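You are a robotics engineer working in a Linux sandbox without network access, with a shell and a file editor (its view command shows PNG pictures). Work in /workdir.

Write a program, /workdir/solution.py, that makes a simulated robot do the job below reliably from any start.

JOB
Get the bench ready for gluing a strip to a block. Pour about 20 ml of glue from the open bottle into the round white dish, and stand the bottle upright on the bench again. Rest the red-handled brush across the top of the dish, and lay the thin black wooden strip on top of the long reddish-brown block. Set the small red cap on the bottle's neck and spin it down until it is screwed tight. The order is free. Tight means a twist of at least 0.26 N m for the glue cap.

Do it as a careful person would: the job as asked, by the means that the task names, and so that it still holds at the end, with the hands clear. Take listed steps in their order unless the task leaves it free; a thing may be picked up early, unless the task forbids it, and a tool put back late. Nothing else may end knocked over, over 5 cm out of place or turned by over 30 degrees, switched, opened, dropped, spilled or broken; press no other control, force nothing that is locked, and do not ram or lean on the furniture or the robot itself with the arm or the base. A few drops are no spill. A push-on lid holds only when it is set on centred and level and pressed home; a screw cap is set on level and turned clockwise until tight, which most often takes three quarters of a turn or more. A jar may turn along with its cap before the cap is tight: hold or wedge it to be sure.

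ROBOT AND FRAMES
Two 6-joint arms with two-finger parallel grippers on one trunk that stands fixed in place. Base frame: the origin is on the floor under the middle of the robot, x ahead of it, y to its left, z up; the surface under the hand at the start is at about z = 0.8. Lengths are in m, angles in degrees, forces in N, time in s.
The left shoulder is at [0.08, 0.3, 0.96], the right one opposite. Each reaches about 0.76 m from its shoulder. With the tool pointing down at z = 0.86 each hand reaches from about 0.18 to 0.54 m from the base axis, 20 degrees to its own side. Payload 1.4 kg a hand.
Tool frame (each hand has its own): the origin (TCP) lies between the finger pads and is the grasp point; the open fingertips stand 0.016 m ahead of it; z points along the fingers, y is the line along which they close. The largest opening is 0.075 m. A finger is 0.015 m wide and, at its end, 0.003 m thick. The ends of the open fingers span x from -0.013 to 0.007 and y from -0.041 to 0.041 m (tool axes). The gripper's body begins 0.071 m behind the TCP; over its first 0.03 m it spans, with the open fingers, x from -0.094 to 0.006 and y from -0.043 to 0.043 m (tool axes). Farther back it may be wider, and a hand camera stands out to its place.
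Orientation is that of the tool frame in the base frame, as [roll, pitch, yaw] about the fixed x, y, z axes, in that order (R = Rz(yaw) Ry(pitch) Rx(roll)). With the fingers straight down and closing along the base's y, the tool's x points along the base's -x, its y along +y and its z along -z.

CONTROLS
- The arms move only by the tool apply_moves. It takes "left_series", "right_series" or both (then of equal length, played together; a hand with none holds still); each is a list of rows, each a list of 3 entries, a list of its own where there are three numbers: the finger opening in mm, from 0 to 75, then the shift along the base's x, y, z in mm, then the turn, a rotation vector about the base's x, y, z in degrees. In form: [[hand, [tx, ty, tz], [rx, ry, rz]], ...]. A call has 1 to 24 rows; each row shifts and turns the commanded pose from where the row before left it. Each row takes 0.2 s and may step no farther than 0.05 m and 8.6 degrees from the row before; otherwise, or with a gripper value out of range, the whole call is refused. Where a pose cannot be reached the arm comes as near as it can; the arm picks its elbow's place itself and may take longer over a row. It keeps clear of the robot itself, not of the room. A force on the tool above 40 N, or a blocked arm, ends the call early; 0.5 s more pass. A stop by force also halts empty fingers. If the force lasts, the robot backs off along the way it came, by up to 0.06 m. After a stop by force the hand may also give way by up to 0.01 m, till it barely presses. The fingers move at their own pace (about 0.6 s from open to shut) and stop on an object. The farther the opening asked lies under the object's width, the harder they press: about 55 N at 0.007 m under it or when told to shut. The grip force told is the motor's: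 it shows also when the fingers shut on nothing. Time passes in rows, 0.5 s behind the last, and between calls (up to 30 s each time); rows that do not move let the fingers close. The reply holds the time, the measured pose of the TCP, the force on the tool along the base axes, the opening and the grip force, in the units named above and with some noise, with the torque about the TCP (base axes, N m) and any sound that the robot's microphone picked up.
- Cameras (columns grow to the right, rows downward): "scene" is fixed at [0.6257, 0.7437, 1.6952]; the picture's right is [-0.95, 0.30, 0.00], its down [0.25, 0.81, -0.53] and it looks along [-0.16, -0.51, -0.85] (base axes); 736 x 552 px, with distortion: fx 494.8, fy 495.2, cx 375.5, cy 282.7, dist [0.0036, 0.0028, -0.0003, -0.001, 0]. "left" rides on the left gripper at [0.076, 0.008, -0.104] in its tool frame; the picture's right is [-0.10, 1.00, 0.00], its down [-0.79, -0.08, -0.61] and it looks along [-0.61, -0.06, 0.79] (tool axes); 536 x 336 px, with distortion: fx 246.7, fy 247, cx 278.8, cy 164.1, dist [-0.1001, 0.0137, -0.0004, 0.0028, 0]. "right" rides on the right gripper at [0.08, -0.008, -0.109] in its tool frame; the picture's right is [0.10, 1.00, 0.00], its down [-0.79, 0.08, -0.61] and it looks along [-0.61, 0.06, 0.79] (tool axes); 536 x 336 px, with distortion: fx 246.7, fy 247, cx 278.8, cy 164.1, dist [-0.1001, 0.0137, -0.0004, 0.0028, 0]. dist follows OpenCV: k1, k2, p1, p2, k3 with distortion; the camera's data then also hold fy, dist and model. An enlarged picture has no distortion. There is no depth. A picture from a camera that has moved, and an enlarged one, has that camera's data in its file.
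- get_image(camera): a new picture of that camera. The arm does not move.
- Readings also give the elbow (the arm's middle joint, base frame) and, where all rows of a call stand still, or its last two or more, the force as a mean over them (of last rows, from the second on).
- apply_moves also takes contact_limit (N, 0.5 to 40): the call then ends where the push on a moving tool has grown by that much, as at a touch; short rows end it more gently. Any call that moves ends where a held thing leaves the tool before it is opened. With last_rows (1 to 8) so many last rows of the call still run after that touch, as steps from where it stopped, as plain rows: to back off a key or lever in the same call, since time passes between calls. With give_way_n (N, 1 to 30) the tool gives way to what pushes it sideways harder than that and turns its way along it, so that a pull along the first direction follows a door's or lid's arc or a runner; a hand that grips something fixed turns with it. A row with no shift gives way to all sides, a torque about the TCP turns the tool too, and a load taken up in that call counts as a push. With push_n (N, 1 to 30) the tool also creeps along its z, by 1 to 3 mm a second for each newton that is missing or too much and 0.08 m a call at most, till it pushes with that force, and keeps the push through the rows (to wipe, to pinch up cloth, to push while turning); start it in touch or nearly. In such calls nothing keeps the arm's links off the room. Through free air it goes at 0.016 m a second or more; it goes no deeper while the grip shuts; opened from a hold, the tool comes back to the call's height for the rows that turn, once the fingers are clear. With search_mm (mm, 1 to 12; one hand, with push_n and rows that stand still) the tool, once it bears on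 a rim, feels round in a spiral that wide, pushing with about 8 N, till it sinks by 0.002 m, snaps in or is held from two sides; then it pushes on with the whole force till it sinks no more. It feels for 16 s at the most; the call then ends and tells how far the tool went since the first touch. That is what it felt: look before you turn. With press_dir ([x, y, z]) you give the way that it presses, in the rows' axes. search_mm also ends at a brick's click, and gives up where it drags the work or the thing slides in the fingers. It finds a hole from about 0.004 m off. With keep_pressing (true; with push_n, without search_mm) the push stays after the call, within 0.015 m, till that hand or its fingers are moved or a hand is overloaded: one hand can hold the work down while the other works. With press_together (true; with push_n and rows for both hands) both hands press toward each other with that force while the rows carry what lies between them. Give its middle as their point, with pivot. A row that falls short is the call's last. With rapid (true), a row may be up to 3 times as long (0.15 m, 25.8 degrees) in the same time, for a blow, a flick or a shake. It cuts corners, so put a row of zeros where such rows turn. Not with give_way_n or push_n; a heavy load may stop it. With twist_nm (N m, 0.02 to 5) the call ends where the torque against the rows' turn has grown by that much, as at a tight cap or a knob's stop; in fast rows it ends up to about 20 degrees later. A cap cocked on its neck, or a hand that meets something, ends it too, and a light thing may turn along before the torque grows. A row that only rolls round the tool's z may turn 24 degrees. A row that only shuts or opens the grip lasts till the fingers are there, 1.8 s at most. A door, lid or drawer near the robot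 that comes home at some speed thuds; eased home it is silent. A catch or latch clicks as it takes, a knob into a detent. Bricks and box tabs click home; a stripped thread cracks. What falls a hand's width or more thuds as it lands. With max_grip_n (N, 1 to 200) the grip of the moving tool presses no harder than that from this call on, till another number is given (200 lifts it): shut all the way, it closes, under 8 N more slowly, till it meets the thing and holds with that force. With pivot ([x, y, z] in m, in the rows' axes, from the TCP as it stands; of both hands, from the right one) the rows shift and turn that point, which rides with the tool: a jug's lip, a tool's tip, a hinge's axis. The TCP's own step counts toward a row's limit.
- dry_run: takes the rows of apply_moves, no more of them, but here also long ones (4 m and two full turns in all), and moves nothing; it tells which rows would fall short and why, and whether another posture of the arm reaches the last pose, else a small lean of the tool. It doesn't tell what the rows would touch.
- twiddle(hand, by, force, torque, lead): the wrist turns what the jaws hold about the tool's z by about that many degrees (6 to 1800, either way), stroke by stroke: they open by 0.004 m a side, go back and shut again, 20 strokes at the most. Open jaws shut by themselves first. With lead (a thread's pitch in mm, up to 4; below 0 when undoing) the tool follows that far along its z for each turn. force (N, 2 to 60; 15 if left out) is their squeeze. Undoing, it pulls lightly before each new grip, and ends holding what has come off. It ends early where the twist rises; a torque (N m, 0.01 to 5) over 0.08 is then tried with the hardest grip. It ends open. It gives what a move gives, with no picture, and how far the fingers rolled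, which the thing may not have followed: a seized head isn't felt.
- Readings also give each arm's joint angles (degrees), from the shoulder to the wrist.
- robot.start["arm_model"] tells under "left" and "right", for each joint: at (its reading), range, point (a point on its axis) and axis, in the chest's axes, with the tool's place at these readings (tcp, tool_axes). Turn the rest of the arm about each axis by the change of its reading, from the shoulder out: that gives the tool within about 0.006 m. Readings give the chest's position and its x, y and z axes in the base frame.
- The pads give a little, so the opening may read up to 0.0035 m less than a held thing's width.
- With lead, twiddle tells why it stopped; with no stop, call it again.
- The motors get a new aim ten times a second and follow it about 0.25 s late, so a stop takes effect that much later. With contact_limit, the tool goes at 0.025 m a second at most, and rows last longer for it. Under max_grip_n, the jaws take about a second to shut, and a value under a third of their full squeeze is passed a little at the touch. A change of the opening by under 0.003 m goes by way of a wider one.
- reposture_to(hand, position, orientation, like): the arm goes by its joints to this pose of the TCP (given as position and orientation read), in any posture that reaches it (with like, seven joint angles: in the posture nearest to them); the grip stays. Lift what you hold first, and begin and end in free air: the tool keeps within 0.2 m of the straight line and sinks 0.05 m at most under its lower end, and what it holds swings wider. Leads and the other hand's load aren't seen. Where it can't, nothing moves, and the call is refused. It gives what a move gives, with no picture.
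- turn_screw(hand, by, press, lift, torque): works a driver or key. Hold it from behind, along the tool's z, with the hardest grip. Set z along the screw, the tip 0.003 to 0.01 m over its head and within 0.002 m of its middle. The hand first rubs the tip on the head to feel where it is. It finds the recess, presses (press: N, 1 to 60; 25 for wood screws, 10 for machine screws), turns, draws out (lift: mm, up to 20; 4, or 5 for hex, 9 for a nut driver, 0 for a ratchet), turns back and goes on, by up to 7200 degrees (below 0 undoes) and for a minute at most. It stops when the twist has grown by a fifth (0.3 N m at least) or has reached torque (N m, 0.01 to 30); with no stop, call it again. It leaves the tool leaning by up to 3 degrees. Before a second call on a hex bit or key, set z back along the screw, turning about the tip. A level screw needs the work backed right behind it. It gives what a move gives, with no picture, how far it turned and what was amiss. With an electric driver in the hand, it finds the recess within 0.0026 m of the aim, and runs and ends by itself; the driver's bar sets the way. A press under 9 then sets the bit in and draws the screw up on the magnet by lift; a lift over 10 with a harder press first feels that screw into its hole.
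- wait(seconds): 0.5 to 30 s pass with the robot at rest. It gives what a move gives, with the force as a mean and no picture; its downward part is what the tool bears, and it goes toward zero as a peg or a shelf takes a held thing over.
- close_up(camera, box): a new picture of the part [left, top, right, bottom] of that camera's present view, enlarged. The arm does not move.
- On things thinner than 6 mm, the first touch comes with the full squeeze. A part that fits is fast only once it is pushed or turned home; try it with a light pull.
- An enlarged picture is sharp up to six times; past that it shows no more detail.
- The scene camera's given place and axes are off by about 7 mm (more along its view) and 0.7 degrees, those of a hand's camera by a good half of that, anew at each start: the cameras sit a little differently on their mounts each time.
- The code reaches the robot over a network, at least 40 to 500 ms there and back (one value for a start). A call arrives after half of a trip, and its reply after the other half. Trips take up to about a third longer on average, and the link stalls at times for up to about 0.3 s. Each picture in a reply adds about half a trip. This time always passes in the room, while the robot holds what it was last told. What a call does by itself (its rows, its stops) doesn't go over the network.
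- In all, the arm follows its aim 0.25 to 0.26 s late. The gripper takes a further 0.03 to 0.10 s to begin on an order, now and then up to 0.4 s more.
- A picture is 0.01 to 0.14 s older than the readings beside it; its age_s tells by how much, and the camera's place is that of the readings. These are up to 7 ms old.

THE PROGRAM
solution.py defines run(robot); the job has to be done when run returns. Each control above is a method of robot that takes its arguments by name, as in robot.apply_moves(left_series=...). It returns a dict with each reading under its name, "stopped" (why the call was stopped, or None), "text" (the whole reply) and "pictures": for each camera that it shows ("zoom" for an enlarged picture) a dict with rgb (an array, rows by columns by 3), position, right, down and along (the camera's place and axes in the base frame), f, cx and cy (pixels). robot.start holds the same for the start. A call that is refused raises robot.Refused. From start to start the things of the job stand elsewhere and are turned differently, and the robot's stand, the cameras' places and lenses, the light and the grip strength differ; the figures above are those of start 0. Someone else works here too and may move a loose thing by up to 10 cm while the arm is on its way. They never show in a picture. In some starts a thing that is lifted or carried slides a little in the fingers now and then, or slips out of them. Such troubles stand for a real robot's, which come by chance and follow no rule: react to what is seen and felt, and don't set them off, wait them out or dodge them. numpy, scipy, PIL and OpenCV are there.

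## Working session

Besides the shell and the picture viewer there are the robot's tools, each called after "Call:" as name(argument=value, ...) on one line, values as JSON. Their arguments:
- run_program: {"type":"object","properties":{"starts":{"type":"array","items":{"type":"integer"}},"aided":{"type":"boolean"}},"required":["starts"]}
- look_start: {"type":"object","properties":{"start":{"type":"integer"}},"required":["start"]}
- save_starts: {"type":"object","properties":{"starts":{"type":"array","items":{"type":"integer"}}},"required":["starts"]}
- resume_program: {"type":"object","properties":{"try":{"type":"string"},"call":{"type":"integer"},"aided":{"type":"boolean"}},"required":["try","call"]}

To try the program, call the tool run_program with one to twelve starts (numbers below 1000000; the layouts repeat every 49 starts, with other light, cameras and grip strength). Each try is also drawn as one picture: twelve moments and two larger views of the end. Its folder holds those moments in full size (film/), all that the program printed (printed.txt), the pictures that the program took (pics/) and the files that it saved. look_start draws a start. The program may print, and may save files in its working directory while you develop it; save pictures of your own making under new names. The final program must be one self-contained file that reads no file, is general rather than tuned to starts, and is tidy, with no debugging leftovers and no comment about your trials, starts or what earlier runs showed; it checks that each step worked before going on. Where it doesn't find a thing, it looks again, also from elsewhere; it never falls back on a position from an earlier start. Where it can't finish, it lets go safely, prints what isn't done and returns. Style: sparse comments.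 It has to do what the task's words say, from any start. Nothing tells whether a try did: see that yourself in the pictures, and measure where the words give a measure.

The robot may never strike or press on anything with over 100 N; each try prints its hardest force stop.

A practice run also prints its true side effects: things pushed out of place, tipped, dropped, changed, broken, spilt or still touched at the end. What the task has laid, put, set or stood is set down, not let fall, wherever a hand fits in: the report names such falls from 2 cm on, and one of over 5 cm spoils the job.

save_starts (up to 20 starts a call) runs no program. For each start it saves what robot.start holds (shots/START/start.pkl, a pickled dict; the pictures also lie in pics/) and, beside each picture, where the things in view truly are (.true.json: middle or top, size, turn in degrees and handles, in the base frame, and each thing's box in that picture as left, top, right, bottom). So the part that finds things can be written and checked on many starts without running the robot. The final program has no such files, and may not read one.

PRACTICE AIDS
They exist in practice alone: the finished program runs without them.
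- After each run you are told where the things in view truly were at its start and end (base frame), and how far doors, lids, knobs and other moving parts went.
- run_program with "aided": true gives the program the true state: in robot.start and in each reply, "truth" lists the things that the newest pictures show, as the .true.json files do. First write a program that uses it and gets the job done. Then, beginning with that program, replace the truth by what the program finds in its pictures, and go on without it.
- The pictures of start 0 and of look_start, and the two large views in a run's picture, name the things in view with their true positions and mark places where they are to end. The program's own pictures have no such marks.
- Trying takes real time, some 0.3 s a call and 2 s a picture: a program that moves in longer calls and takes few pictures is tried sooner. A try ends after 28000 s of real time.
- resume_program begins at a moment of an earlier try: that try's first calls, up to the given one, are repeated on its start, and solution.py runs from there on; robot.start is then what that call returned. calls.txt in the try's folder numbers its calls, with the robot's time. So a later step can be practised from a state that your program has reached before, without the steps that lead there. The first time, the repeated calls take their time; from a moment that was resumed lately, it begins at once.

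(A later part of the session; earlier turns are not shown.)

```bash
cd /workdir; cat src/h_job.py; cat dev/tools.py dev/xc.py dev/x13.py dev/x9.py dev/x8.py dev/build.sh dev/off.py
```

```text
# ---------------------------------------------------------------- the job

TILTS = np.array([50, 65, 78, 88, 100]) * DEG
STROKE = 60 * DEG
TIGHT = 0.42
WRENCH = pose(pointing(0, 65 * DEG), [0, 0, 0.014])


class Job:
    def __init__(self, rig, eyes):
        self.rig, self.eyes, self.hands = rig, eyes, Hands(rig, eyes)
        self.bottle, self.dish, self.block, self.brush, self.cap, self.strip, _ = rig.things.values()

    def strip_goals(self):
        along, angle, pitch = mesh([0, -0.02, 0.02, -0.04, 0.04], np.arange(-90, 90, 9) * DEG, np.array([0, -10, 10]) * DEG)
        poses = self.block.T @ standing(along, 0, angle, self.block.size[2] + 0.044 * abs(pitch)) @ pose(ry(pitch))
        return poses, 6 * abs(along) + 1.5 * abs(angle) + 1.5 * (abs(angle) > 20 * DEG) + 8 * abs(pitch)

    def brush_goals(self):
        angle, along, pitch = mesh(np.arange(0, 360, 8) * DEG, [0, -0.008, 0.008], np.array([0, -11, 11]) * DEG)
        poses = self.dish.T @ standing(0 * angle, 0, angle, 0.033 + 0.035 * abs(pitch)) @ pose(ry(pitch))
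        poses = poses @ standing(along, 0, 0, 0)
        return poses, ramp(self.hands.room(self.brush, poses, self.dish), 0.03, 0.008) + 40 * abs(along) + 8 * abs(pitch)

    def lay_strip(self):
        self.hands.lay(self.strip, self.block, self.strip_goals)

    def rest_brush(self):
        self.hands.lay(self.brush, self.dish, self.brush_goals)

    def tipped(self, azimuth, roll, tilt):
        """The bottle tilted toward an azimuth, with its lip over the middle of the dish."""
        R = rz(azimuth) @ ry(tilt)
        lip = self.dish.place + np.multiply.outer(0.074 + 0.06 * np.maximum(85 * DEG - tilt, 0), UP)
        return pose(R @ rz(roll), lip - R @ [0.011, 0, 0.114])

    def pourings(self, arm, hold):
        """The ways an arm can tip the bottle: azimuths and rolls, postures and costs, the best first."""
        ways = np.stack(mesh(np.arange(0, 360, 8) * DEG, np.arange(0, 360, 8) * DEG), 1)
        q = arm.posture(self.tipped(ways[:, :1], ways[:, 1:], TILTS) @ inv(hold))
        smooth = (slack(q).min(1) > 3 * DEG) & (abs(np.diff(q, axis=1)).max((1, 2)) < 35 * DEG)
        ways, q = ways[smooth], q[smooth]
        if not len(q):
            return ways, q, np.zeros(0)
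        floor, room = (a.reshape(len(q), -1).min(1) for a in self.rig.clearance(
            arm, q.reshape(-1, 6), 0.053, (self.bottle, hold), partner=mirrored(self.rig.other(arm).hand, PARK)))
        cost = ramp(slack(q).min(1), 16 * DEG, 2 * DEG) ** 2 + ramp(room, 0.02, 0.004) ** 2 + ramp(floor, 0.025, 0.007) ** 2
        order = [k for k in np.argsort(cost) if floor[k] > 0.008 and room[k] > 0.005]
        return ways[order], q[order], cost[order]

    def in_sight(self, arm, postures, lenses):
        """For each lens, the share of the dish's far wall that the pouring arm never covers."""
        centres, radii = arm.spheres(postures, 0.053)
        centres = np.concatenate([centres, carry(arm.tool(postures) @ arm.hold, box([0], [0], [20, 45, 70, 100]))], 1).reshape(-1, 3)
        radii = np.tile(np.r_[radii, 0.027, 0.027, 0.027, 0.014], len(postures)) + 0.008
        away = self.dish.place - lenses
        angle = np.arctan2(away[:, 1], away[:, 0])[:, None] + np.linspace(-1.2, 1.2, 5)
        wall = self.dish.place + np.stack([0.03 * np.cos(angle), 0.03 * np.sin(angle), 0.02 + 0 * angle], -1)
        rays, offsets = unit(lenses[:, None] - wall), centres - wall[:, :, None]
        along = np.maximum(np.einsum("lwi,lwci->lwc", rays, offsets), 0)
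        return ((offsets ** 2).sum(-1) - along ** 2 > radii ** 2).all(-1).mean(1)

    def plan_pour(self, arm):
        """How to tip the bottle, and the posture in which the other hand watches the glue rise."""
        watcher, best = self.rig.other(arm), (np.inf,)
        stands, strain = self.eyes.vantages(watcher, self.dish.place + 0.02 * UP, (0.24, 0.3, 0.38), (42, 52, 62))
        stands, strain = stands[np.argsort(strain)[:240]], np.sort(strain)[:240]
        lenses = (watcher.tool(stands) @ watcher.mount)[:, :3, 3]
        strain += 2 * np.linalg.norm(lenses - self.dish.place, axis=1) + 2 * abs(unit(lenses - self.dish.place)[:, 2] - 0.77)
        for way, q, cost in list(zip(*self.pourings(arm, arm.hold)))[:40]:
            if cost + strain.min(initial=np.inf) < best[0] - 0.1:
                room = np.min([self.rig.clearance(watcher, stands, partner=posture)[1] for posture in q[::2]], 0)
                costs = cost + strain + np.where(room > 0.02, ramp(room, 0.05, 0.02), np.inf) + 3 * (1 - self.in_sight(arm, q[2:], lenses))
                best = min(best, (costs.min(), way, stands[np.argmin(costs)]), key=lambda option: option[0])
        if best[0] == np.inf:
            raise Trouble("no way to pour with the dish in sight")
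        return best

    def setting_costs(self, bottles):
        """For each bottle, arm and grip, what it costs to set the cap on its neck."""
        tools = bottles[:, None, None] @ turns(self.bottle)[:, None] @ shifted(grips(self.cap), 0.11 * UP)
        costs = np.stack([self.hands.risk(arm, tools, self.cap, self.bottle).min(1) for arm in self.hands.arms], 1)
        return costs + 1.5 * (1 + grips(self.cap)[:, 2, 2])

    def tightening_costs(self, bottles):
        """For each bottle, holding arm and side to hold it from, what it costs to screw the cap down."""
        bottles, costs = bottles[:, None] @ turns(self.bottle, 10), []
        for holder in self.hands.arms:
            holding = self.hands.risk(holder, bottles @ grips(self.bottle)[0], self.bottle, self.cap, partner=False)
            turning = self.hands.risk(self.rig.other(holder), bottles @ shifted(WRENCH, self.bottle.seat * UP),
                                      self.cap, self.bottle, partner=False)
            costs.append(holding + np.max([np.roll(turning, k, 1) for k in range(-3, 4)], 0))
        return np.stack(costs, 1)

    def stations(self):
        """Places to stand the bottle for capping, with their costs."""
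        spots = self.hands.spots(self.bottle)
        costs = self.tightening_costs(spots).min((1, 2))
        spots, costs = spots[costs < np.inf], costs[costs < np.inf]
        if not len(spots):
            raise Trouble("no place where both hands reach the bottle")
        costs += 0.5 * ramp(self.hands.room(self.bottle, spots), 0.06, 0.02) + 0.5 * ramp(self.dish.distance(spots[:, :3, 3]), 0.11, 0.05)
        return spots, costs + self.setting_costs(spots).min((1, 2)) + np.linalg.norm(spots[:, :3, 3] - self.bottle.place, axis=1)

    def station_bottle(self):
        """See that the bottle stands where it can be capped."""
        for _ in range(3):
            if self.bottle.T is None or self.bottle.lost:
                self.eyes.hunt(self.bottle)
            here = self.tightening_costs(self.bottle.T[None]).min()
            if self.cap.support is None:
                here += self.setting_costs(self.bottle.T[None]).min()
            if here < 1.2:
                return
            stations = self.stations()
            if here < stations[1].min() + 0.3:
                return
            self.hands.lay(self.bottle, None, lambda: stations)
        raise Trouble("the bottle does not stay where both hands reach it")

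    def set_cap(self):
        rig, hands, bottle, cap = self.rig, self.hands, self.bottle, self.cap
        self.station_bottle()
        arm = hands.fetch(cap, self.setting_costs(bottle.T[None])[0])
        R = hands.bring(arm, lambda: (shifted(bottle.T, bottle.size * UP)[None], np.zeros(1)), bottle)[:3, :3]

        def at(height):
            return pose(R, bottle.place + bottle.size * UP + aside + height * UP) @ inv(arm.hold)

        for tries in range(12):
            ahead = unit(arm.T[:3, 0] * [1, 1, 0])
            aside = (ahead * [0, 0, 1, -1][tries % 4] + rig.random.normal(0, 0.3, 3) * [1, 1, 0] * (tries > 3)) * (0.0007 + 0.0001 * tries)
            rig.slide(arm, at(0.01), 0.2, rest=2)
            before = bottle.place
            if not hands.examine(arm, bottle) or np.linalg.norm(bottle.place - before) > 0.01:
                raise Trouble("the bottle is not under the cap")
            rig.slide(arm, at(0.005), 0.12, rest=1)
            rig.settle(arm, at(0.0015), 0.0006, 6)
            for height in (-0.002, -0.005, -0.008):
                rig.slide(arm, at(height), 0.12, rest=1, touching=True)
            if arm.T[2, 3] < at(-0.003)[2, 3]:
                hands.lower(arm, at(bottle.seat - bottle.size[2]))
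                cap.support = bottle
                return hands.release(arm)
        raise Trouble("the cap does not go onto the neck")

    def hold_and_grip(self):
        rig, hands, bottle, cap = self.rig, self.hands, self.bottle, self.cap
        costs = self.tightening_costs(bottle.T[None])[0]
        k, turned = np.unravel_index(np.argmin(costs), costs.shape)
        holder, side = hands.arms[k], turns(bottle, 10)[turned]
        turner = rig.other(holder)
        rig.park(turner)
        if not hands.grasp(holder, bottle, side @ grips(bottle)[0]):
            raise Trouble("the bottle has moved")
        cap.T = shifted(bottle.T, bottle.seat * UP) @ side
        start = cap.T @ pose(rz(STROKE / 2)) @ WRENCH
        rig.fingers(turner, 0.05)
        rig.travel(turner, drawn_back(start, 0.055), rest=2)
        for back in (0.03, 0):
            if not self.eyes.steer_by(turner, cap):
                raise Trouble("the cap is not on the bottle")
            rig.slide(turner, drawn_back(start, back), 0.3, rest=2)
        return holder, turner

    def tighten(self):
        """Hold the bottle with one hand and turn the cap with the other, stroke by stroke."""
        rig, cap = self.rig, self.cap
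        holder, turner = self.hold_and_grip()

        def swing(start, end, press):
            return turner.posture(shifted(cap.T, -press * UP) @ pose(rz(np.linspace(start, end, 16))) @ WRENCH)

        idle, twist = None, 0
        for _ in range(12):
            rig.settle(turner, cap.T @ pose(rz(STROKE / 2)) @ WRENCH, 0.001, 2)
            rig.fingers(turner, 0, max_grip_n=40)
            angle = STROKE / 2
            while angle > -STROKE / 2 and twist < TIGHT:
                start, angle = angle, angle - (4 if twist > 0.1 else 10.1) * DEG
                rig.play({turner: swing(start, angle, 0.003)}, 0.4, rest=2, touching=True)
                felt = (turner.moment[2] - holder.moment[2]) / 2
                idle = np.clip(felt, -0.1, 0.15) if idle is None else idle
                twist = felt - idle
            rig.fingers(turner, 0.05)
            if twist >= TIGHT:
                break
            rig.play({turner: swing(angle, STROKE / 2, 0)}, 0.8, rest=2)
            self.eyes.steer_by(turner, cap)
        rig.slide(turner, self.hands.clear_of(turner, turner.T, -turner.T[:3, 2], 0.06), 0.4)
        self.hands.release(holder)
        if twist < TIGHT:
            raise Trouble("the cap turns without getting tight")

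import pickle, time, os
np.set_printoptions(precision=2,suppress=True,linewidth=200)
NM={'glue bottle':'bottle','glue dish':'dish','glue brush':'brush','ebony strip':'strip','mahogany block':'block','glue cap':'cap','felt buffing block':'felt'}
class Tap:
    def __init__(s,robot,count=0):
        s.r=robot; s.start=robot.start; s.Refused=robot.Refused; s.count=count; s.truth={}; s.log=[]; s.t=0; s.wall={}; s.note(robot.start)
    def note(s,r):
        s.t=r.get('time_s',s.t)
        for t in r.get('truth',[]) or []:
            s.truth[NM.get(t['name'],t['name'])]=t
    def __getattr__(s,name):
        def f(**k):
            w=time.time(); t=s.t; r=getattr(s.r,name)(**k); s.count+=1; s.note(r); s.last=r; a=s.wall.setdefault(name,[0,0,0]); a[0]+=1; a[1]+=time.time()-w; a[2]+=s.t-t
            s.log.append((name,k,{a:b for a,b in r.items() if a!='pictures'}))
            if r.get('stopped'): print('STOP',s.count,name,r['stopped'])
            return r
        return f
    def pose(s,n):
        t=s.truth[n]; return standing(t['centre'][0],t['centre'][1],t['yaw']*DEG,t['foot_top_z'][0])
def use_truth(rig,names=None):
    for n,th in rig.things.items():
        if n in rig.robot.truth and (names is None or n in names): th.T=rig.robot.pose(n)
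    b=rig.robot.truth.get('cork-faced assembly bench')
    if b: rig.low=np.array(b['top'][:2])-[.29,.62]; rig.high=np.array(b['top'][:2])+[.29,.62]
def save_state(rig,eyes,name,job=None):
    d=dict(count=rig.robot.count,truth=rig.robot.truth,low=rig.low,high=rig.high,
      arms={h:{k:(v.name if isinstance(v,Thing) else v) for k,v in vars(a).items()} for h,a in rig.arms.items()},
      things={n:{k:(v.name if isinstance(v,Thing) else v) for k,v in vars(t).items() if k not in('parts','probes','seed','fence','skin','ring','size')} for n,t in rig.things.items()},
      grain=eyes.map.grain.astype(np.float16),known=eyes.map.known,scene_error=eyes.scene_error,oT=eyes.overview.T,start=rig.robot.start,axes=eyes.axes,job={k:v for k,v in vars(job).items() if isinstance(v,(int,float,bool,str,set,list,np.ndarray))} if job else {})
    pickle.dump(d,open(f'state_{name}.pkl','wb')); print('state',name,'call',rig.robot.count,'t',rig.robot.t)
def load_state(robot,path):
    d=pickle.load(open(path,'rb')); tap=Tap(robot,d['count']); tap.truth={**d['truth'],**tap.truth}; tap.start=d['start']
    rig=Rig(tap); eyes=Eyes(rig); rig.low,rig.high=(d['low'],d['high']) if 'low' in d else (np.array([d['wall']-.58,d['edge']]),np.array([d['wall'],d['edge']+1.24]))
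    for n,t in d['things'].items(): vars(rig.things[n]).update(t); rig.things[n].support=rig.things.get(t.get('support'))
    for h,a in d['arms'].items():
        vars(rig.arms[h]).update(a); rig.arms[h].held=rig.things[a['held']] if a['held'] else None
    eyes.map.grain=d['grain'].astype(np.float32); eyes.map.known=d['known']; eyes.scene_error=d['scene_error']; eyes.overview.T=d['oT']; eyes.calibrated=True; eyes.axes=d.get('axes',{}); rig.saved=d.get('job',{})
    return rig,eyes
def keep(name,**k):
    pickle.dump({a:(dict(rgb=v.rgb,f=v.f,c=v.c,dist=v.dist,T=v.T,cork=v.cork,hidden=np.packbits(v.hidden)) if isinstance(v,View) else v) for a,v in k.items()},open(name+'.pkl','wb'))
def pour_poses(lip,psi,sigma,theta):
    R=rz(psi)@ry(theta); return pose(R@rz(sigma),lip-(R@np.array([.011,0,.114])))
def ring(T,r,z): return carry(T,lathe((r,z[0]),(r,z[1])))
def extra(r): return [l for l in r['text'].split('\n') if not l.startswith(('left_','right_','chest','time_s','left joints','right joints'))]
def err(rig,th,T=None):
    T=th.T if T is None else T; t=rig.robot.truth.get(th.name)
    if t is None or T is None: return '?'
    d=(carry(T,th.size*UP/2)[0]-t['centre'])*1000; a='' if th.round else f" {((heading(T)-t['yaw']*DEG+th.symmetry/2)%th.symmetry-th.symmetry/2)/DEG:.0f}d"
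    return f"{d.round(1)}{a} lean {lean(T)/DEG:.0f}/{t.get('tilt')}"
def spy(cls,name,after):
    f=getattr(cls,name)
    def g(s,*a,**k):
        r=f(s,*a,**k); after(s,r,*a,**k); return r
    setattr(cls,name,g)
def say(rig,*a):
    print(f'[{rig.robot.count} {rig.robot.t:.0f}s]',*a,file=open('log.txt','a'))
    if a[0] in ('TROUBLE','DONE'): print(f'[{rig.robot.count}]',*a)
def spies():
    def conf(s,r,th,views):
        if r and (r[1]<.5 or r[2]<.4 or r[3]>.1 or gap(r[0],th.T)[0]>.006):
            say(s.rig,'  confirm',th.name,f'{r[1]:.2f} {r[2]:.2f} bare {r[3]:.2f}',err(s.rig,th,r[0]),'was',err(s.rig,th))
            if r[1]+r[2]<.7 or r[3]>.15: keep(f'c{s.rig.robot.count}_{th.name}',v=s.screened(views[0],th),T=th.T,fit=r[0],truth=s.rig.robot.truth.get(th.name))
    spy(Eyes,'confirm',conf)
    spy(Eyes,'look',lambda s,r,arm: s.calibrated and not r.located and say(s.rig,'  not located'))
    spy(Eyes,'seek',lambda s,r,th,*a,**k: s.rig.robot.t>34 and say(s.rig,'  seek',th.name,r,err(s.rig,th)))
    def hold(s,r,arm,view,guess):
        d=inv(guess)@r[0]; say(s.rig,'  hold',arm.held.name,f'{r[1]:.2f}','change',(d[:3,3]*1000).round(1),(rotvec(d[:3,:3])/DEG).round(),'belief',err(s.rig,arm.held,arm.T@arm.hold),'w',arm.width); keep(f'h{s.rig.robot.count}_{arm.held.name}',v=view,T=arm.T@guess,fit=arm.T@r[0],tool=arm.T)
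    spy(Eyes,'in_hand',hold)
    spy(Hands,'rake',lambda s,r,th: say(s.rig,'pulled',th.name,th.place,err(s.rig,th)))
    spy(Hands,'grasp',lambda s,r,arm,th,g: say(s.rig,'grasp',arm.hand,th.name,f'tilt {np.arccos(np.clip(-g[2,2],-1,1))/DEG*-np.sign(g[2,0]):.0f} x {g[0,3]*1000:.0f}',r,err(s.rig,th),'w',arm.width,'drift',(arm.drift[:3,3]*1000).round(1)))
    spy(Hands,'lower',lambda s,r,arm,T: say(s.rig,'lowered',((arm.T-T)[:3,3]*1000).round(1),arm.held and err(s.rig,arm.held)))
    spy(Hands,'release',lambda s,r,arm,*a: say(s.rig,'released',arm.hand))
    spy(Eyes,'hunt',lambda s,r,th: say(s.rig,'hunted',th.name,err(s.rig,th)))
def attempt(rig,f):
    try: f(); say(rig,'DONE',f.__name__); return True
    except Trouble as e: say(rig,'TROUBLE',f.__name__,e)
def capsetup(robot,path):
    global rig,eyes,tap,job,H,L,R,b,c,at,rep,pic
    spies(); rig,eyes=load_state(robot,path); tap=rig.robot; job=Job(rig,eyes); H=job.hands
    L,R=rig.arms['left'],rig.arms['right']; b,c=job.bottle,job.cap
    def at(a,h): return b.T@pose(rz(a),h*UP)@inv(L.hold)
    def rep(tag,look=True):
        r=tap.last
        if look: eyes.look(L)
        tb,tc=tap.truth['bottle'],tap.truth['cap']; T=L.T@L.hold
        print(tag,tap.count,((T[:3,3]-b.place)*1000).round(1),round(heading(T)/DEG),'F',r.get('left_mean force',r['left_ft_force']),'M',r['left_moment'],'w',L.width,'cap',tc['centre'],tc['yaw'],tc['tilt'],'b',tb['centre'],tb['yaw'],tb['tilt'],extra(r)[:3] if r.get('stopped') or 'ound' in r['text'] else '')
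    def pic(n):
        v=eyes.look(L); keep(n,v=v,z=eyes.zoom(L,v,np.vstack([ring(b.T,30,(70,114)),ring(c.T,16,(0,24))])),b=b.T,c=c.T)
def jac(hand,q):
    T=fk(hand,q); D=fk(hand,q+1e-5*np.eye(6))
    return np.c_[D[:,:3,3]-T[:3,3],rotvec(D[:,:3,:3]@T[:3,:3].T)]/1e-5
def run(robot):
    capsetup(robot,'/workdir/runs/031_start1/state_capon.pkl')
    spy(Eyes,'steer_by',lambda s,r,arm,th: print('steer',r,arm.drift[:3,3]*1000))
    holder,turner=job.hold_and_grip(); save_state(rig,eyes,'ready'); print(holder.hand,err(rig,b),err(rig,c))
    keep('g',v=eyes.look(holder),z=eyes.look(turner),s=eyes.around(b,160))
    def tool(a): return c.T@pose(rz(a))@WRENCH
    def log(a):
        r=tap.last; tb,tc=tap.truth['bottle'],tap.truth['cap']; d=inv(c.T)@turner.T@inv(WRENCH)
        print(round(a/DEG),(d[:3,3]*1000).round(1),round(heading(d)/DEG,1),'F',np.round(r[turner.hand+'_mean force']),'Mz',turner.moment[2],holder.moment[2],'cap',tc['yaw'],tc['tilt'],tc['centre'][2],'b',tb['yaw'],tb['tilt'],extra(r)[:3] if r.get('stopped') or 'ound' in r['text'] else '',file=open('log2.txt','a'))
    for s in range(5):
        rig.settle(turner,tool(STROKE/2),.001,3); rig.fingers(turner,0,max_grip_n=40)
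        for a in np.array([15,0,-15,-30] if s<3 else np.arange(25,-31,-5))*DEG:
            now=heading(inv(c.T)@turner.T@inv(WRENCH))
            rig.play({turner:turner.posture(shifted(tool(np.linspace(now,a,12)),-.003*UP))},.4,rest=2,touching=True); log(a)
        rig.fingers(turner,.05); rig.play({turner:turner.posture(tool(np.linspace(-STROKE/2,STROKE/2,30)))},.8,rest=2); eyes.steer_by(turner,c); save_state(rig,eyes,f's{s}')
def run(robot):
    spies(); tap=Tap(robot); rig=Rig(tap); eyes=Eyes(rig); job=Job(rig,eyes)
    eyes.survey(); save_state(rig,eyes,'survey')
    if attempt(rig,job.rest_brush): attempt(rig,job.lay_strip)
def run(robot):
    tap=Tap(robot); rig=Rig(tap); eyes=Eyes(rig); t0=time.process_time()
    views=eyes.survey()
    for k,v in enumerate(views): keep(f'view{k:02d}',v=v)
    save_state(rig,eyes,'survey')
    print(round(time.process_time()-t0),rig.low,rig.high,' | '.join(n+(' MISS' if t.T is None else ' ?' if n not in tap.truth else f' {(t.place-tap.pose(n)[:3,3])[:2]*1000}') for n,t in rig.things.items()))
#!/bin/bash
# build.sh [experiment]: solution.py = src parts (+ dev tools + experiment)
cd /workdir
if [ -z "$1" ]; then cat src/[a-z]_*.py > solution.py; else cat src/[a-y]_*.py dev/tools.py dev/xc.py dev/$1.py > solution.py; fi
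python -m py_compile solution.py
from lib import *
exec(open('/workdir/dev/tools.py').read())
class Fake:
    Refused=Exception
    def __init__(s,start): s.start=start
def truth_of(S):
    out={}
    for f in glob.glob(f'/workdir/shots/{S}/pics/000_*.true.json'):
        for t in json.load(open(f))['things']: out[NM.get(t['name'],t['name'])]=t
    return out
def world(S):
    st=pickle.load(open(f'/workdir/shots/{S}/start.pkl','rb')); tap=Tap(Fake(st)); tap.truth=truth_of(S); rig=Rig(tap); use_truth(rig)
    for a in rig.arms.values(): a.reading=mirrored(a.hand,PARK)
    return rig
def loadview(run,name,key):
    d=pickle.load(open(f'/workdir/runs/{run}/{name}.pkl','rb'))[key]
    v=View(dict(rgb=d['rgb'],f=d['f'][0],fy=d['f'][1],cx=d['c'][0]+.5,cy=d['c'][1]+.5,dist=d['dist']),d['T'],d['cork'])
    v.hidden=np.unpackbits(d['hidden'])[:v.shape[0]*v.shape[1]].reshape(v.shape)>0; return v
def load(run,name): return pickle.load(open(f'/workdir/runs/{run}/{name}.pkl','rb'))
def outline(im,view,th,T,c=(0,255,255),s=1):
    for _,part in th.parts:
        cv2.polylines(im,[np.round((cv2.convexHull(view.project(carry(T,part)).astype(np.float32))+.5)*s*8-4).astype(np.int32)],True,c,1,cv2.LINE_AA,3)
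def circle(im,view,T,r,z,c=(0,255,255),s=1):
    uv=view.project(carry(T,lathe((r,z),count=60)))
    for u in (uv+.5)*s-.5: cv2.circle(im,tuple(np.round(u*8).astype(int).tolist()),6,c,-1,cv2.LINE_AA,3)
def big(view,s=2): return cv2.resize(view.rgb,None,fx=s,fy=s,interpolation=cv2.INTER_CUBIC)
def show(ims,cols=2,name='/tmp/v.png'):
    h=max(i.shape[0] for i in ims); w=max(i.shape[1] for i in ims); ims=[np.pad(i,((0,h-i.shape[0]),(0,w-i.shape[1]),(0,0))) for i in ims]
    while len(ims)%cols: ims.append(ims[0]*0)
    cv2.imwrite(name,np.vstack([np.hstack(ims[i:i+cols]) for i in range(0,len(ims),cols)])[...,::-1])
CAL=[f'015_start{k}' for k in [1,7,12,*range(16,25)]]
RUNS=[f'007_start{k}' for k in (0,2,3)]+[f'014_start{k}' for k in range(4,16) if k not in(7,12)]+CAL
def survey_of(run):
    rig,eyes=load_state(Fake(pickle.load(open(f'/workdir/runs/{run}/state_survey.pkl','rb'))['start']),f'/workdir/runs/{run}/state_survey.pkl')
    return rig,eyes,[loadview(run,os.path.basename(f)[:-4],'v') for f in sorted(glob.glob(f'/workdir/runs/{run}/view*.pkl'))]
def align(A,B):
    a,b=A.mean(0),B.mean(0); H=(A-a).T@(B-b); t=np.arctan2(H[0,1]-H[1,0],H[0,0]+H[1,1]); R=rz(t); return pose(R,np.r_[b,0]-R@np.r_[a,0])
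def state(run,name):
    p=f'/workdir/runs/{run}/state_{name}.pkl'; return load_state(Fake(pickle.load(open(p,'rb'))['start']),p)
def picture(run,n):
    d=json.load(open(f'/workdir/runs/{run}/pics/{n}.json')); d['rgb']=cv2.imread(f'/workdir/runs/{run}/pics/{n}.png')[...,::-1].copy(); return d
```

```bash
cd /workdir; ls runs | tr '\n' ' '; echo; cat dev/x4.py dev/x5.py dev/x6.py; cat dev/t2.py dev/t10.py; cat dev/sv.py dev/cv.py dev/sheet.py dev/lib.py; df -h /workdir | tail -1
```

```text
002_start1 004_start0 005_start0 005_start1 006_start0 007_start0 007_start1 007_start2 007_start3 008_start0 009_start1 010_start1 011_start1 011_start2 012_start1 013_start1 014_start10 014_start11 014_start12 014_start13 014_start14 014_start15 014_start4 014_start5 014_start6 014_start7 014_start8 014_start9 015_start1 015_start12 015_start16 015_start17 015_start18 015_start19 015_start20 015_start21 015_start22 015_start23 015_start24 015_start7 016_start0 016_start1 016_start10 016_start11 016_start2 016_start3 016_start4 016_start5 016_start6 016_start7 016_start8 016_start9 017_start1 017_start2 017_start5 018_start1 019_start0 019_start1 019_start11 019_start14 019_start33 019_start5 020_start11 021_start0 021_start1 021_start11 021_start14 021_start33 021_start5 022_start1 023_start1 024_start1 025_start1 026_start1 027_start1 028_start1 029_start1 030_start1 031_start1 032_start1 
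def run(robot):
    rig,eyes=load_state(robot,'/workdir/runs/007_start1/state_survey.pkl'); tap=rig.robot
    L,R=rig.arms['left'],rig.arms['right']; b,d=rig.things['bottle'],rig.things['dish']
    rig.park(L)
    for n,(t,h,deep,force) in enumerate([(-62,.066,0,35),(-62,.066,.008,35),(-55,.057,.004,35),(-48,.046,.004,35),(-48,.05,.004,15),(-30,.05,.002,35)]):
        def grasp(): return pose(rz(160*DEG),b.T[:3,3])@pose(pointing(0,t*DEG),[-deep,0,h])
        G=grasp(); P=shifted(G,-.05*G[:3,2])
        (rig.travel if n==0 else rig.slide)(R,P); v=eyes.look(R); f=b.find(v,near=b.T[:3,3]); print(n,t,h,deep,force,'seen',f and (f[0][:3,3]*1000,round(f[1],2)),'truth',tap.truth['bottle']['centre'],R.drift[:3,3]*1000)
        if f: b.T=f[0]
        G=grasp(); rig.slide(R,shifted(G,-.02*G[:3,2]),.5); rig.slide(R,G,.4,rest=1); rig.settle(R,G); print('  err',(R.T-G)[:3,3]*1000)
        r=rig.fingers(R,0,max_grip_n=force); print('  shut',R.width,r['right_gripper_force'],(R.T-G)[:3,3]*1000,R.force)
        r=rig.call('wait',seconds=1); print('  wait',R.width,r['right_gripper_force'],(R.T-G)[:3,3]*1000,R.force); keep(f's{n}',v=eyes.look(R))
        A=R.T; rig.slide(R,shifted(A,[0,0,.012]),.2,rest=3); print('  lift',R.width,(R.T-G)[:3,3]*1000,R.force); keep(f'l{n}',v=eyes.look(R),mount=R.mount); print('  ',tap.truth['bottle'],R.drift[:3,3]*1000)
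        rig.slide(R,shifted(A,[0,0,-.001]),.2,rest=2); print('  down',R.width,(R.T-G)[:3,3]*1000,R.force); rig.fingers(R,.075); rig.slide(R,P,.5)
    print(tap.wall)
def run(robot):
    tap=Tap(robot); rng=np.random.default_rng(0); last=robot.start
    cmd={h:read_pose(last,h) for h in SIDE}; log=[]
    def send(Q,rest=0,tag=''):
        S={}
        for h in SIDE:
            rows=[]
            for q in Q:
                T=fk(h,mirrored(h,q)); rows.append([75,((T[:3,3]-cmd[h][:3,3])*1000).tolist(),(rotvec(T[:3,:3]@cmd[h][:3,:3].T)/DEG).tolist()]); cmd[h]=T
            S[h+'_series']=rows+[[75,[0,0,0],[0,0,0]]]*rest
        note(tap.apply_moves(**S),Q[-1],tag)
    def note(r,q,tag): log.append((tag,r['time_s'],q,{h:mirrored(h,read_joints(r,h)) for h in SIDE},{h:np.r_[r[h+'_ft_force'],r[h+'_moment']] for h in SIDE}))
    q=ik('left',cmd['left'])
    for T in [pose(pointing(0,0),[.4,.3,.99]),pose(pointing(0,50*DEG),[.66,.25,.97]),pose(pointing(100*DEG,-55*DEG),[.48,.17,.98])]:
        g=ik('left',T)
        for run_ in pace('left',joint_path(q,g),.9): send(run_,0,'far')
        q=g; note(tap.wait(seconds=.5),q,'wait'); note(tap.wait(seconds=2),q,'wait')
        for k in range(22):
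            if k<12: step=np.ones(6)*.3*(1 if k//6%2==0 else -1)*np.array([1,1,1,1,1,1])
            else: step=rng.normal(0,.6,6)
            q=q+step*DEG; send([q],1,'step')
            if k in(5,15): note(tap.wait(seconds=.5),q,'wait'); note(tap.wait(seconds=2),q,'wait')
    pickle.dump(log,open('fr.pkl','wb'))
def run(robot):
    rig,eyes=load_state(robot,'/workdir/runs/009_start1/state_held.pkl'); tap=rig.robot
    L,R=rig.arms['left'],rig.arms['right']; b,d=rig.things['bottle'],rig.things['dish']
    for a in (L,R): a.lose_aim()
    A=R.T; print(A[:3,3]*1000,R.width)
    for k in range(1,9):
        rig.slide(R,shifted(A,[0,0,.004*k]),.2,rest=2); v=eyes.look(R); keep(f'l{k}',v=v); print(k,R.width,tap.log[-2][2]['right_gripper_force'],R.T[:3,3]*1000,R.force,tap.truth['bottle']['centre'],tap.truth['bottle']['tilt'],R.sag/DEG)
    T=shifted(L.T,[0,0,0]); rng=np.random.default_rng(0)
    for c,t in (([.45,.4,.9],0),([.68,.38,.9],50)):
        rig.travel(L,pose(pointing(0,t*DEG),c))
        for k in range(5):
            T=pose(pointing(rng.normal(0,.1),t*DEG),c+rng.normal(0,.012,3)); e=[]
            for i in range(5):
                rig.slide(L,T,.5,rest=1); e.append(gap(L.T,T)[0]*1000)
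            print(np.array(e),L.sag/DEG)
from off import *
for S in range(40):
    rig=world(S); eyes=Eyes(rig); job=Job(rig,eyes); H=job.hands; b=job.bottle; line=f'{S:2d} d {job.dish.place[:2]}'; T=b.T; hold=inv(grips(b)[0])
    for a in H.arms:
        t0=time.process_time(); ways,q,c=job.pourings(a,hold); line+=f' | {a.hand[0]} {len(c):3d} {c.min(initial=9):.2f}'
        if len(c):
            a.held,a.hold=b,hold
            try:
                cost,way,st=job.plan_pour(a); w=rig.other(a); l=(w.tool(st)@w.mount)[:3,3]; qq=a.posture(job.tipped(*way,TILTS)@inv(hold))
                line+=f' tot {cost:.2f} way {(way/DEG).round()} dist {np.linalg.norm(l-job.dish.place):.2f} el {np.arcsin(unit(l-job.dish.place)[2])/DEG:.0f} sight {job.in_sight(a,qq[2:],l[None])[0]:.1f} sc {job.in_sight(a,qq[2:],eyes.overview.T[None,:3,3])[0]:.1f}'
            except Trouble: line+=' NONE'
            a.held=None; b.T=T
        line+=f' {time.process_time()-t0:.0f}s'
    print(line)
from off import *
for S in range(40):
    rig=world(S); eyes=Eyes(rig); job=Job(rig,eyes); H=job.hands; line=f'{S:2d}'
    for th,sup,goals in ((job.strip,job.block,job.strip_goals),(job.brush,job.dish,job.brush_goals),(job.cap,None,None),(job.bottle,None,None)):
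        t0=time.process_time()
        if sup:
            poses,costs=goals(); costs=costs+np.where(H.room(th,poses,sup)>0.008,0,np.inf)
            tools=poses[:,None,None]@turns(th)[:,None]@grips(th)
            finish=np.array([(H.risk(a,tools,th,sup).min(1)+costs[:,None]).min(0) for a in H.arms])
        else:
            finish=np.full((2,7),np.inf); finish[:,0]=0
        here=np.array([H.risk(a,th.T@turns(th,5)[:,None]@grips(th),th) for a in H.arms])
        try:
            arm,grip,relay=H.plan(th,finish); r=f"{arm.hand[0]} {np.arccos(-grip[2,2])/DEG*-np.sign(grip[2,0]):3.0f} {'relay' if relay else '     '}"
        except Trouble as e: r='NONE       '
        line+=f' | {th.name} {here.min():.1f} {finish.min():.1f} {(here+finish[:,None]).min():.1f} {r} {time.process_time()-t0:.0f}s'
    print(line)
from off import *
# sv.py cols run:file:key ...
show([loadview(*a.split(':')).rgb for a in sys.argv[2:]],int(sys.argv[1]))
from off import *
# cv.py cols run:name ... : saved confirm/hold pictures with outlines
ths=make_things(); ims=[]
for a in sys.argv[2:]:
    run,n=a.split(':'); d=load(run,n); v=loadview(run,n,'v'); th=ths[n.split('_')[1]]; s=2 if int(sys.argv[1])<3 else 1
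    im=big(v,s); h=cv2.resize(v.hidden.astype(np.uint8),im.shape[1::-1],interpolation=0)
    im[(h>0)&~grow(h,-1)]=(255,0,255)
    outline(im,v,th,d['T'],(0,255,255),s)
    if 'fit' in d: outline(im,v,th,d['fit'],(255,255,0),s)
    cv2.putText(im,a,(4,14),0,.5,(255,255,0),1); ims.append(cv2.resize(im,(804,504)) if s==2 else cv2.resize(im,(536,336)))
show(ims,int(sys.argv[1]))
import sys,pickle,cv2,numpy as np
# sheet.py run cols name:key ...
run,cols=sys.argv[1],int(sys.argv[2]); ims=[]
for a in sys.argv[3:]:
    n,k=a.split(':'); im=pickle.load(open(f'/workdir/runs/{run}/{n}.pkl','rb'))[k]['rgb']; im=cv2.resize(im,(536,336),interpolation=cv2.INTER_AREA)
    cv2.putText(im,a,(4,14),0,.5,(255,255,0),1); ims.append(im)
while len(ims)%cols: ims.append(ims[0]*0)
cv2.imwrite('/tmp/v.png',np.vstack([np.hstack(ims[i:i+cols]) for i in range(0,len(ims),cols)])[...,::-1])
import glob, pickle, json, time, sys
import numpy as np
np.set_printoptions(precision=2,suppress=True,linewidth=200)
for _f in sorted(glob.glob('/workdir/src/[a-y]_*.py')): exec(compile(open(_f).read(),_f,'exec'))
/dev/vda        252G  3.3G   78G   5% /
```

View /workdir/start0/pics/000_scene.png

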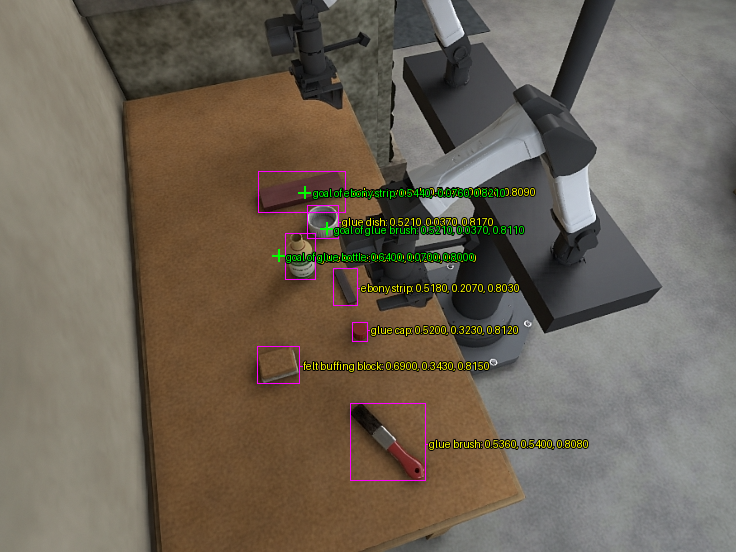

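```bash
cd /workdir; cat dev/x7.py; ls runs/013_start1 | tr '\n' ' '; cat runs/013_start1/printed.txt | cut -c1-260 | head -80
```

```text
def run(robot):
    rig,eyes=load_state(robot,'/workdir/runs/007_start1/state_survey.pkl'); tap=rig.robot
    L,R=rig.arms['left'],rig.arms['right']; b,d=rig.things['bottle'],rig.things['dish']
    for a in (L,R): a.lose_aim()
    rig.park(L)
    def grasp(): return pose(rz(160*DEG),b.T[:3,3])@pose(pointing(0,-55*DEG),[-.002,0,.057])
    G=grasp(); P=shifted(G,-.05*G[:3,2]); rig.travel(R,P); v=eyes.look(R); keep('pre',v=v)
    b.T=shifted(b.T,[.002,-.001,0]); G=grasp()
    rig.slide(R,shifted(G,-.02*G[:3,2]),.5); rig.slide(R,G,.4,rest=1); rig.settle(R,G); v=eyes.look(R); keep('at',v=v,z=eyes.zoom(R,v,ring(b.T,30,(60,114)))); rig.settle(R,G)
    r=rig.fingers(R,0,max_grip_n=40); print(R.width,r['right_gripper_force']); R.held,R.hold=b,inv(R.T)@b.T
    rig.slide(R,shifted(R.T,[0,0,.035]),.2,rest=2); v=eyes.look(R); keep('lift',v=v,hold=R.hold,mount=R.mount,z=eyes.zoom(R,v,ring(b.T,30,(60,114)))); print(R.width,v.located,R.drift[:3,3]*1000,rotvec(R.drift[:3,:3])/DEG,R.force,tap.truth['bottle'],b.T[:3,3]*1000)
    save_state(rig,eyes,'held')
    if R.width<.05: return
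    lip=d.T[:3,3]+[.003,-.002,.082]; best=None; th=np.arange(58,101,7)*DEG
    for psi,sg in zip(*mesh(np.arange(0,360,10)*DEG,np.arange(0,360,10)*DEG)):
        T=pour_poses(lip,psi,sg,th)@inv(R.hold); q=R.posture(T); s=slack(q).min()
        if s<5*DEG: continue
        fl,room=rig.clearance(R,q)
        if fl.min()<.008 or room.min()<.005: continue
        m=(T[3]@R.mount)[2,3]+min(s/DEG,12)/300
        if best is None or m>best[0]: best=m,psi,sg,q,fl,room
    m,psi,sg,q,fl,room=best; print(m,psi/DEG,sg/DEG,q[[0,-1]]/DEG,fl*1000,room*1000)
    at=lambda t:pour_poses(lip,psi,sg,t*DEG)@inv(R.hold)
    b.name='x'; rig.travel(R,shifted(at(62),[0,0,.015]),.5); b.name='bottle'; rig.slide(R,at(70),.4,rest=2)
    v=eyes.look(R); print(R.width,v.located,R.drift[:3,3]*1000,lean(b.T)/DEG,tap.truth['bottle'],b.T[:3,3]+.057*b.T[:3,2]); keep('r0',v=v,d=eyes.zoom(R,v,ring(d.T,38,(0,35))),b=b.T)
    keep('plan',lip=lip,psi=psi,sg=sg); save_state(rig,eyes,'ready'); print(tap.wall)
    if R.width<.05 or abs(tap.truth['bottle']['tilt']-70)>4: return
    for k,t in enumerate([77,80,82,83,84,85,86,86,87,87,88,88,89,89]):
        rig.slide(R,at(t),.3,rest=1); z=eyes.zoom(R,v,ring(d.T,38,(0,35))); keep(f'p{k}',z=z,t=tap.t,tilt=lean(b.T)/DEG,b=b.T)
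        print(k,t,tap.t,round(lean(b.T)/DEG,1),tap.truth['bottle'].get('tilt'),R.force,extra(tap.log[-2][2]),round(tap.wall['apply_moves'][1]))
    rig.slide(R,at(70),.6,rest=1); keep('e0',z=eyes.zoom(R,v,ring(d.T,38,(0,35)))); rig.call('wait',seconds=2); v=eyes.look(R); keep('e1',v=v,z=eyes.zoom(R,v,ring(d.T,38,(0,35))))
    save_state(rig,eyes,'poured'); print(tap.wall)
    for k,(dx,dz) in enumerate([(.03,0),(.05,.02)]):
        rig.slide(R,shifted(at(65),[-dx*np.cos(psi),-dx*np.sin(psi),dz+.01]),.4,rest=2); v=eyes.look(R); keep(f'f{k}',v=v,z=eyes.zoom(R,v,ring(d.T,38,(0,35))))
    print(tap.truth['dish'],tap.truth['bottle']); print(tap.wall)
at.pkl calls.txt e0.pkl e1.pkl f0.pkl f1.pkl film film.png lift.pkl p0.pkl p1.pkl p10.pkl p11.pkl p12.pkl p13.pkl p2.pkl p3.pkl p4.pkl p5.pkl p6.pkl p7.pkl p8.pkl p9.pkl pics plan.pkl pre.pkl printed.txt r0.pkl solution.py state_held.pkl state_poured.pkl state_ready.pkl 0.0522 39.3
0.0522 True [-2.93 -5.4   2.71] [-0.29  0.1  -0.79] [ 0.95  2.78 -4.05] {'name': 'glue bottle', 'centre': [0.423, 0.111, 0.881], 'size': [0.053, 0.053, 0.114], 'yaw': 100.0, 'tilt': 1, 'foot_top_z': [0.823, 0.939]} [423.02 107.57 824.21]
state held call 34 t 49.1
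0.9759783136053652 100.0 90.0 [[  7.85  57.77  50.22  48.08   5.19 104.71]
 [ 19.51  59.93  42.84  52.33  48.09  96.81]] [14.9  25.97 37.88 50.08 60.28 66.83 73.6 ] [ 5.97 12.75 19.53 26.26 32.91 39.07 44.14]
0.0522 True [1.42 2.12 3.98] 69.48634427823976 {'name': 'glue bottle', 'centre': [0.654, -0.187, 0.874], 'size': [0.053, 0.053, 0.114], 'yaw': -171.0, 'tilt': 69, 'foot_top_z': [0.829, 0.919]} [ 0.66 -0.2   0.88]
state ready call 42 t 77.8
{'apply_moves': [14, 161.885600566864, 48.8], 'get_image': [4, 3.7740323543548584, 0.0], 'close_up': [3, 4.706663370132446, 0.0]}
0 77 80.5 76.9 77 [ 7.1  1.3 -1.4] [] 171
1 80 82.4 79.7 80 [ 3.2 -0.1 -2.4] [] 179
2 82 84.0 81.6 82 [ 4.9  0.6 -2.1] [] 187
3 83 85.6 82.9 83 [-7.  -2.3 -1.9] [] 193
4 84 87.2 84.0 84 [ 6.4  1.2 -2.3] [] 204
5 85 88.8 84.9 85 [-4.  -1.3 -2.5] [] 216
6 86 90.5 86.2 86 [ 1.7  0.9 -1.2] [] 230
7 86 91.9 86.3 86 [-0.7 -0.5 -0.5] [] 242
8 87 93.5 86.9 87 [ 1.   0.9 -1. ] [] 255
9 87 94.9 87.1 87 [ 6.7  2.4 -0.1] [] 267
10 88 96.5 87.9 88 [ 2.3  1.1 -0.1] [] 282
11 88 98.2 88.0 88 [6.2 2.7 0. ] [] 296
12 89 99.8 88.9 89 [ 4.  -0.2 -0.1] [] 311
13 89 101.2 89.0 89 [-3.8 -1.1 -2.6] [] 323
state poured call 75 t 106.5
{'apply_moves': [29, 341.41427731513977, 74.5], 'get_image': [5, 5.211901903152466, 0.0], 'close_up': [19, 45.325040102005005, 0.0], 'wait': [1, 9.458522319793701, 3.0]}
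{'name': 'glue dish', 'centre': [0.639, -0.141, 0.817], 'size': [0.07, 0.068, 0.035], 'yaw': -142.0, 'tilt': 0, 'foot_top_z': [0.8, 0.835]} {'name': 'glue bottle', 'centre': [0.653, -0.238, 0.889], 'size': [0.053, 0.053, 0.114], 'yaw': -170.0, 'tilt': 65, 'foo
{'apply_moves': [31, 351.88178300857544, 79.7], 'get_image': [7, 8.300126552581787, 0.0], 'close_up': [21, 48.73297119140625, 0.0], 'wait': [1, 9.458522319793701, 3.0]}
```

```bash
cd /workdir/dev; python sheet.py 013_start1 3 p3:z p6:z p9:z p11:z p13:z e0:z e1:z f0:z f1:z
```

```text
(no output)
```

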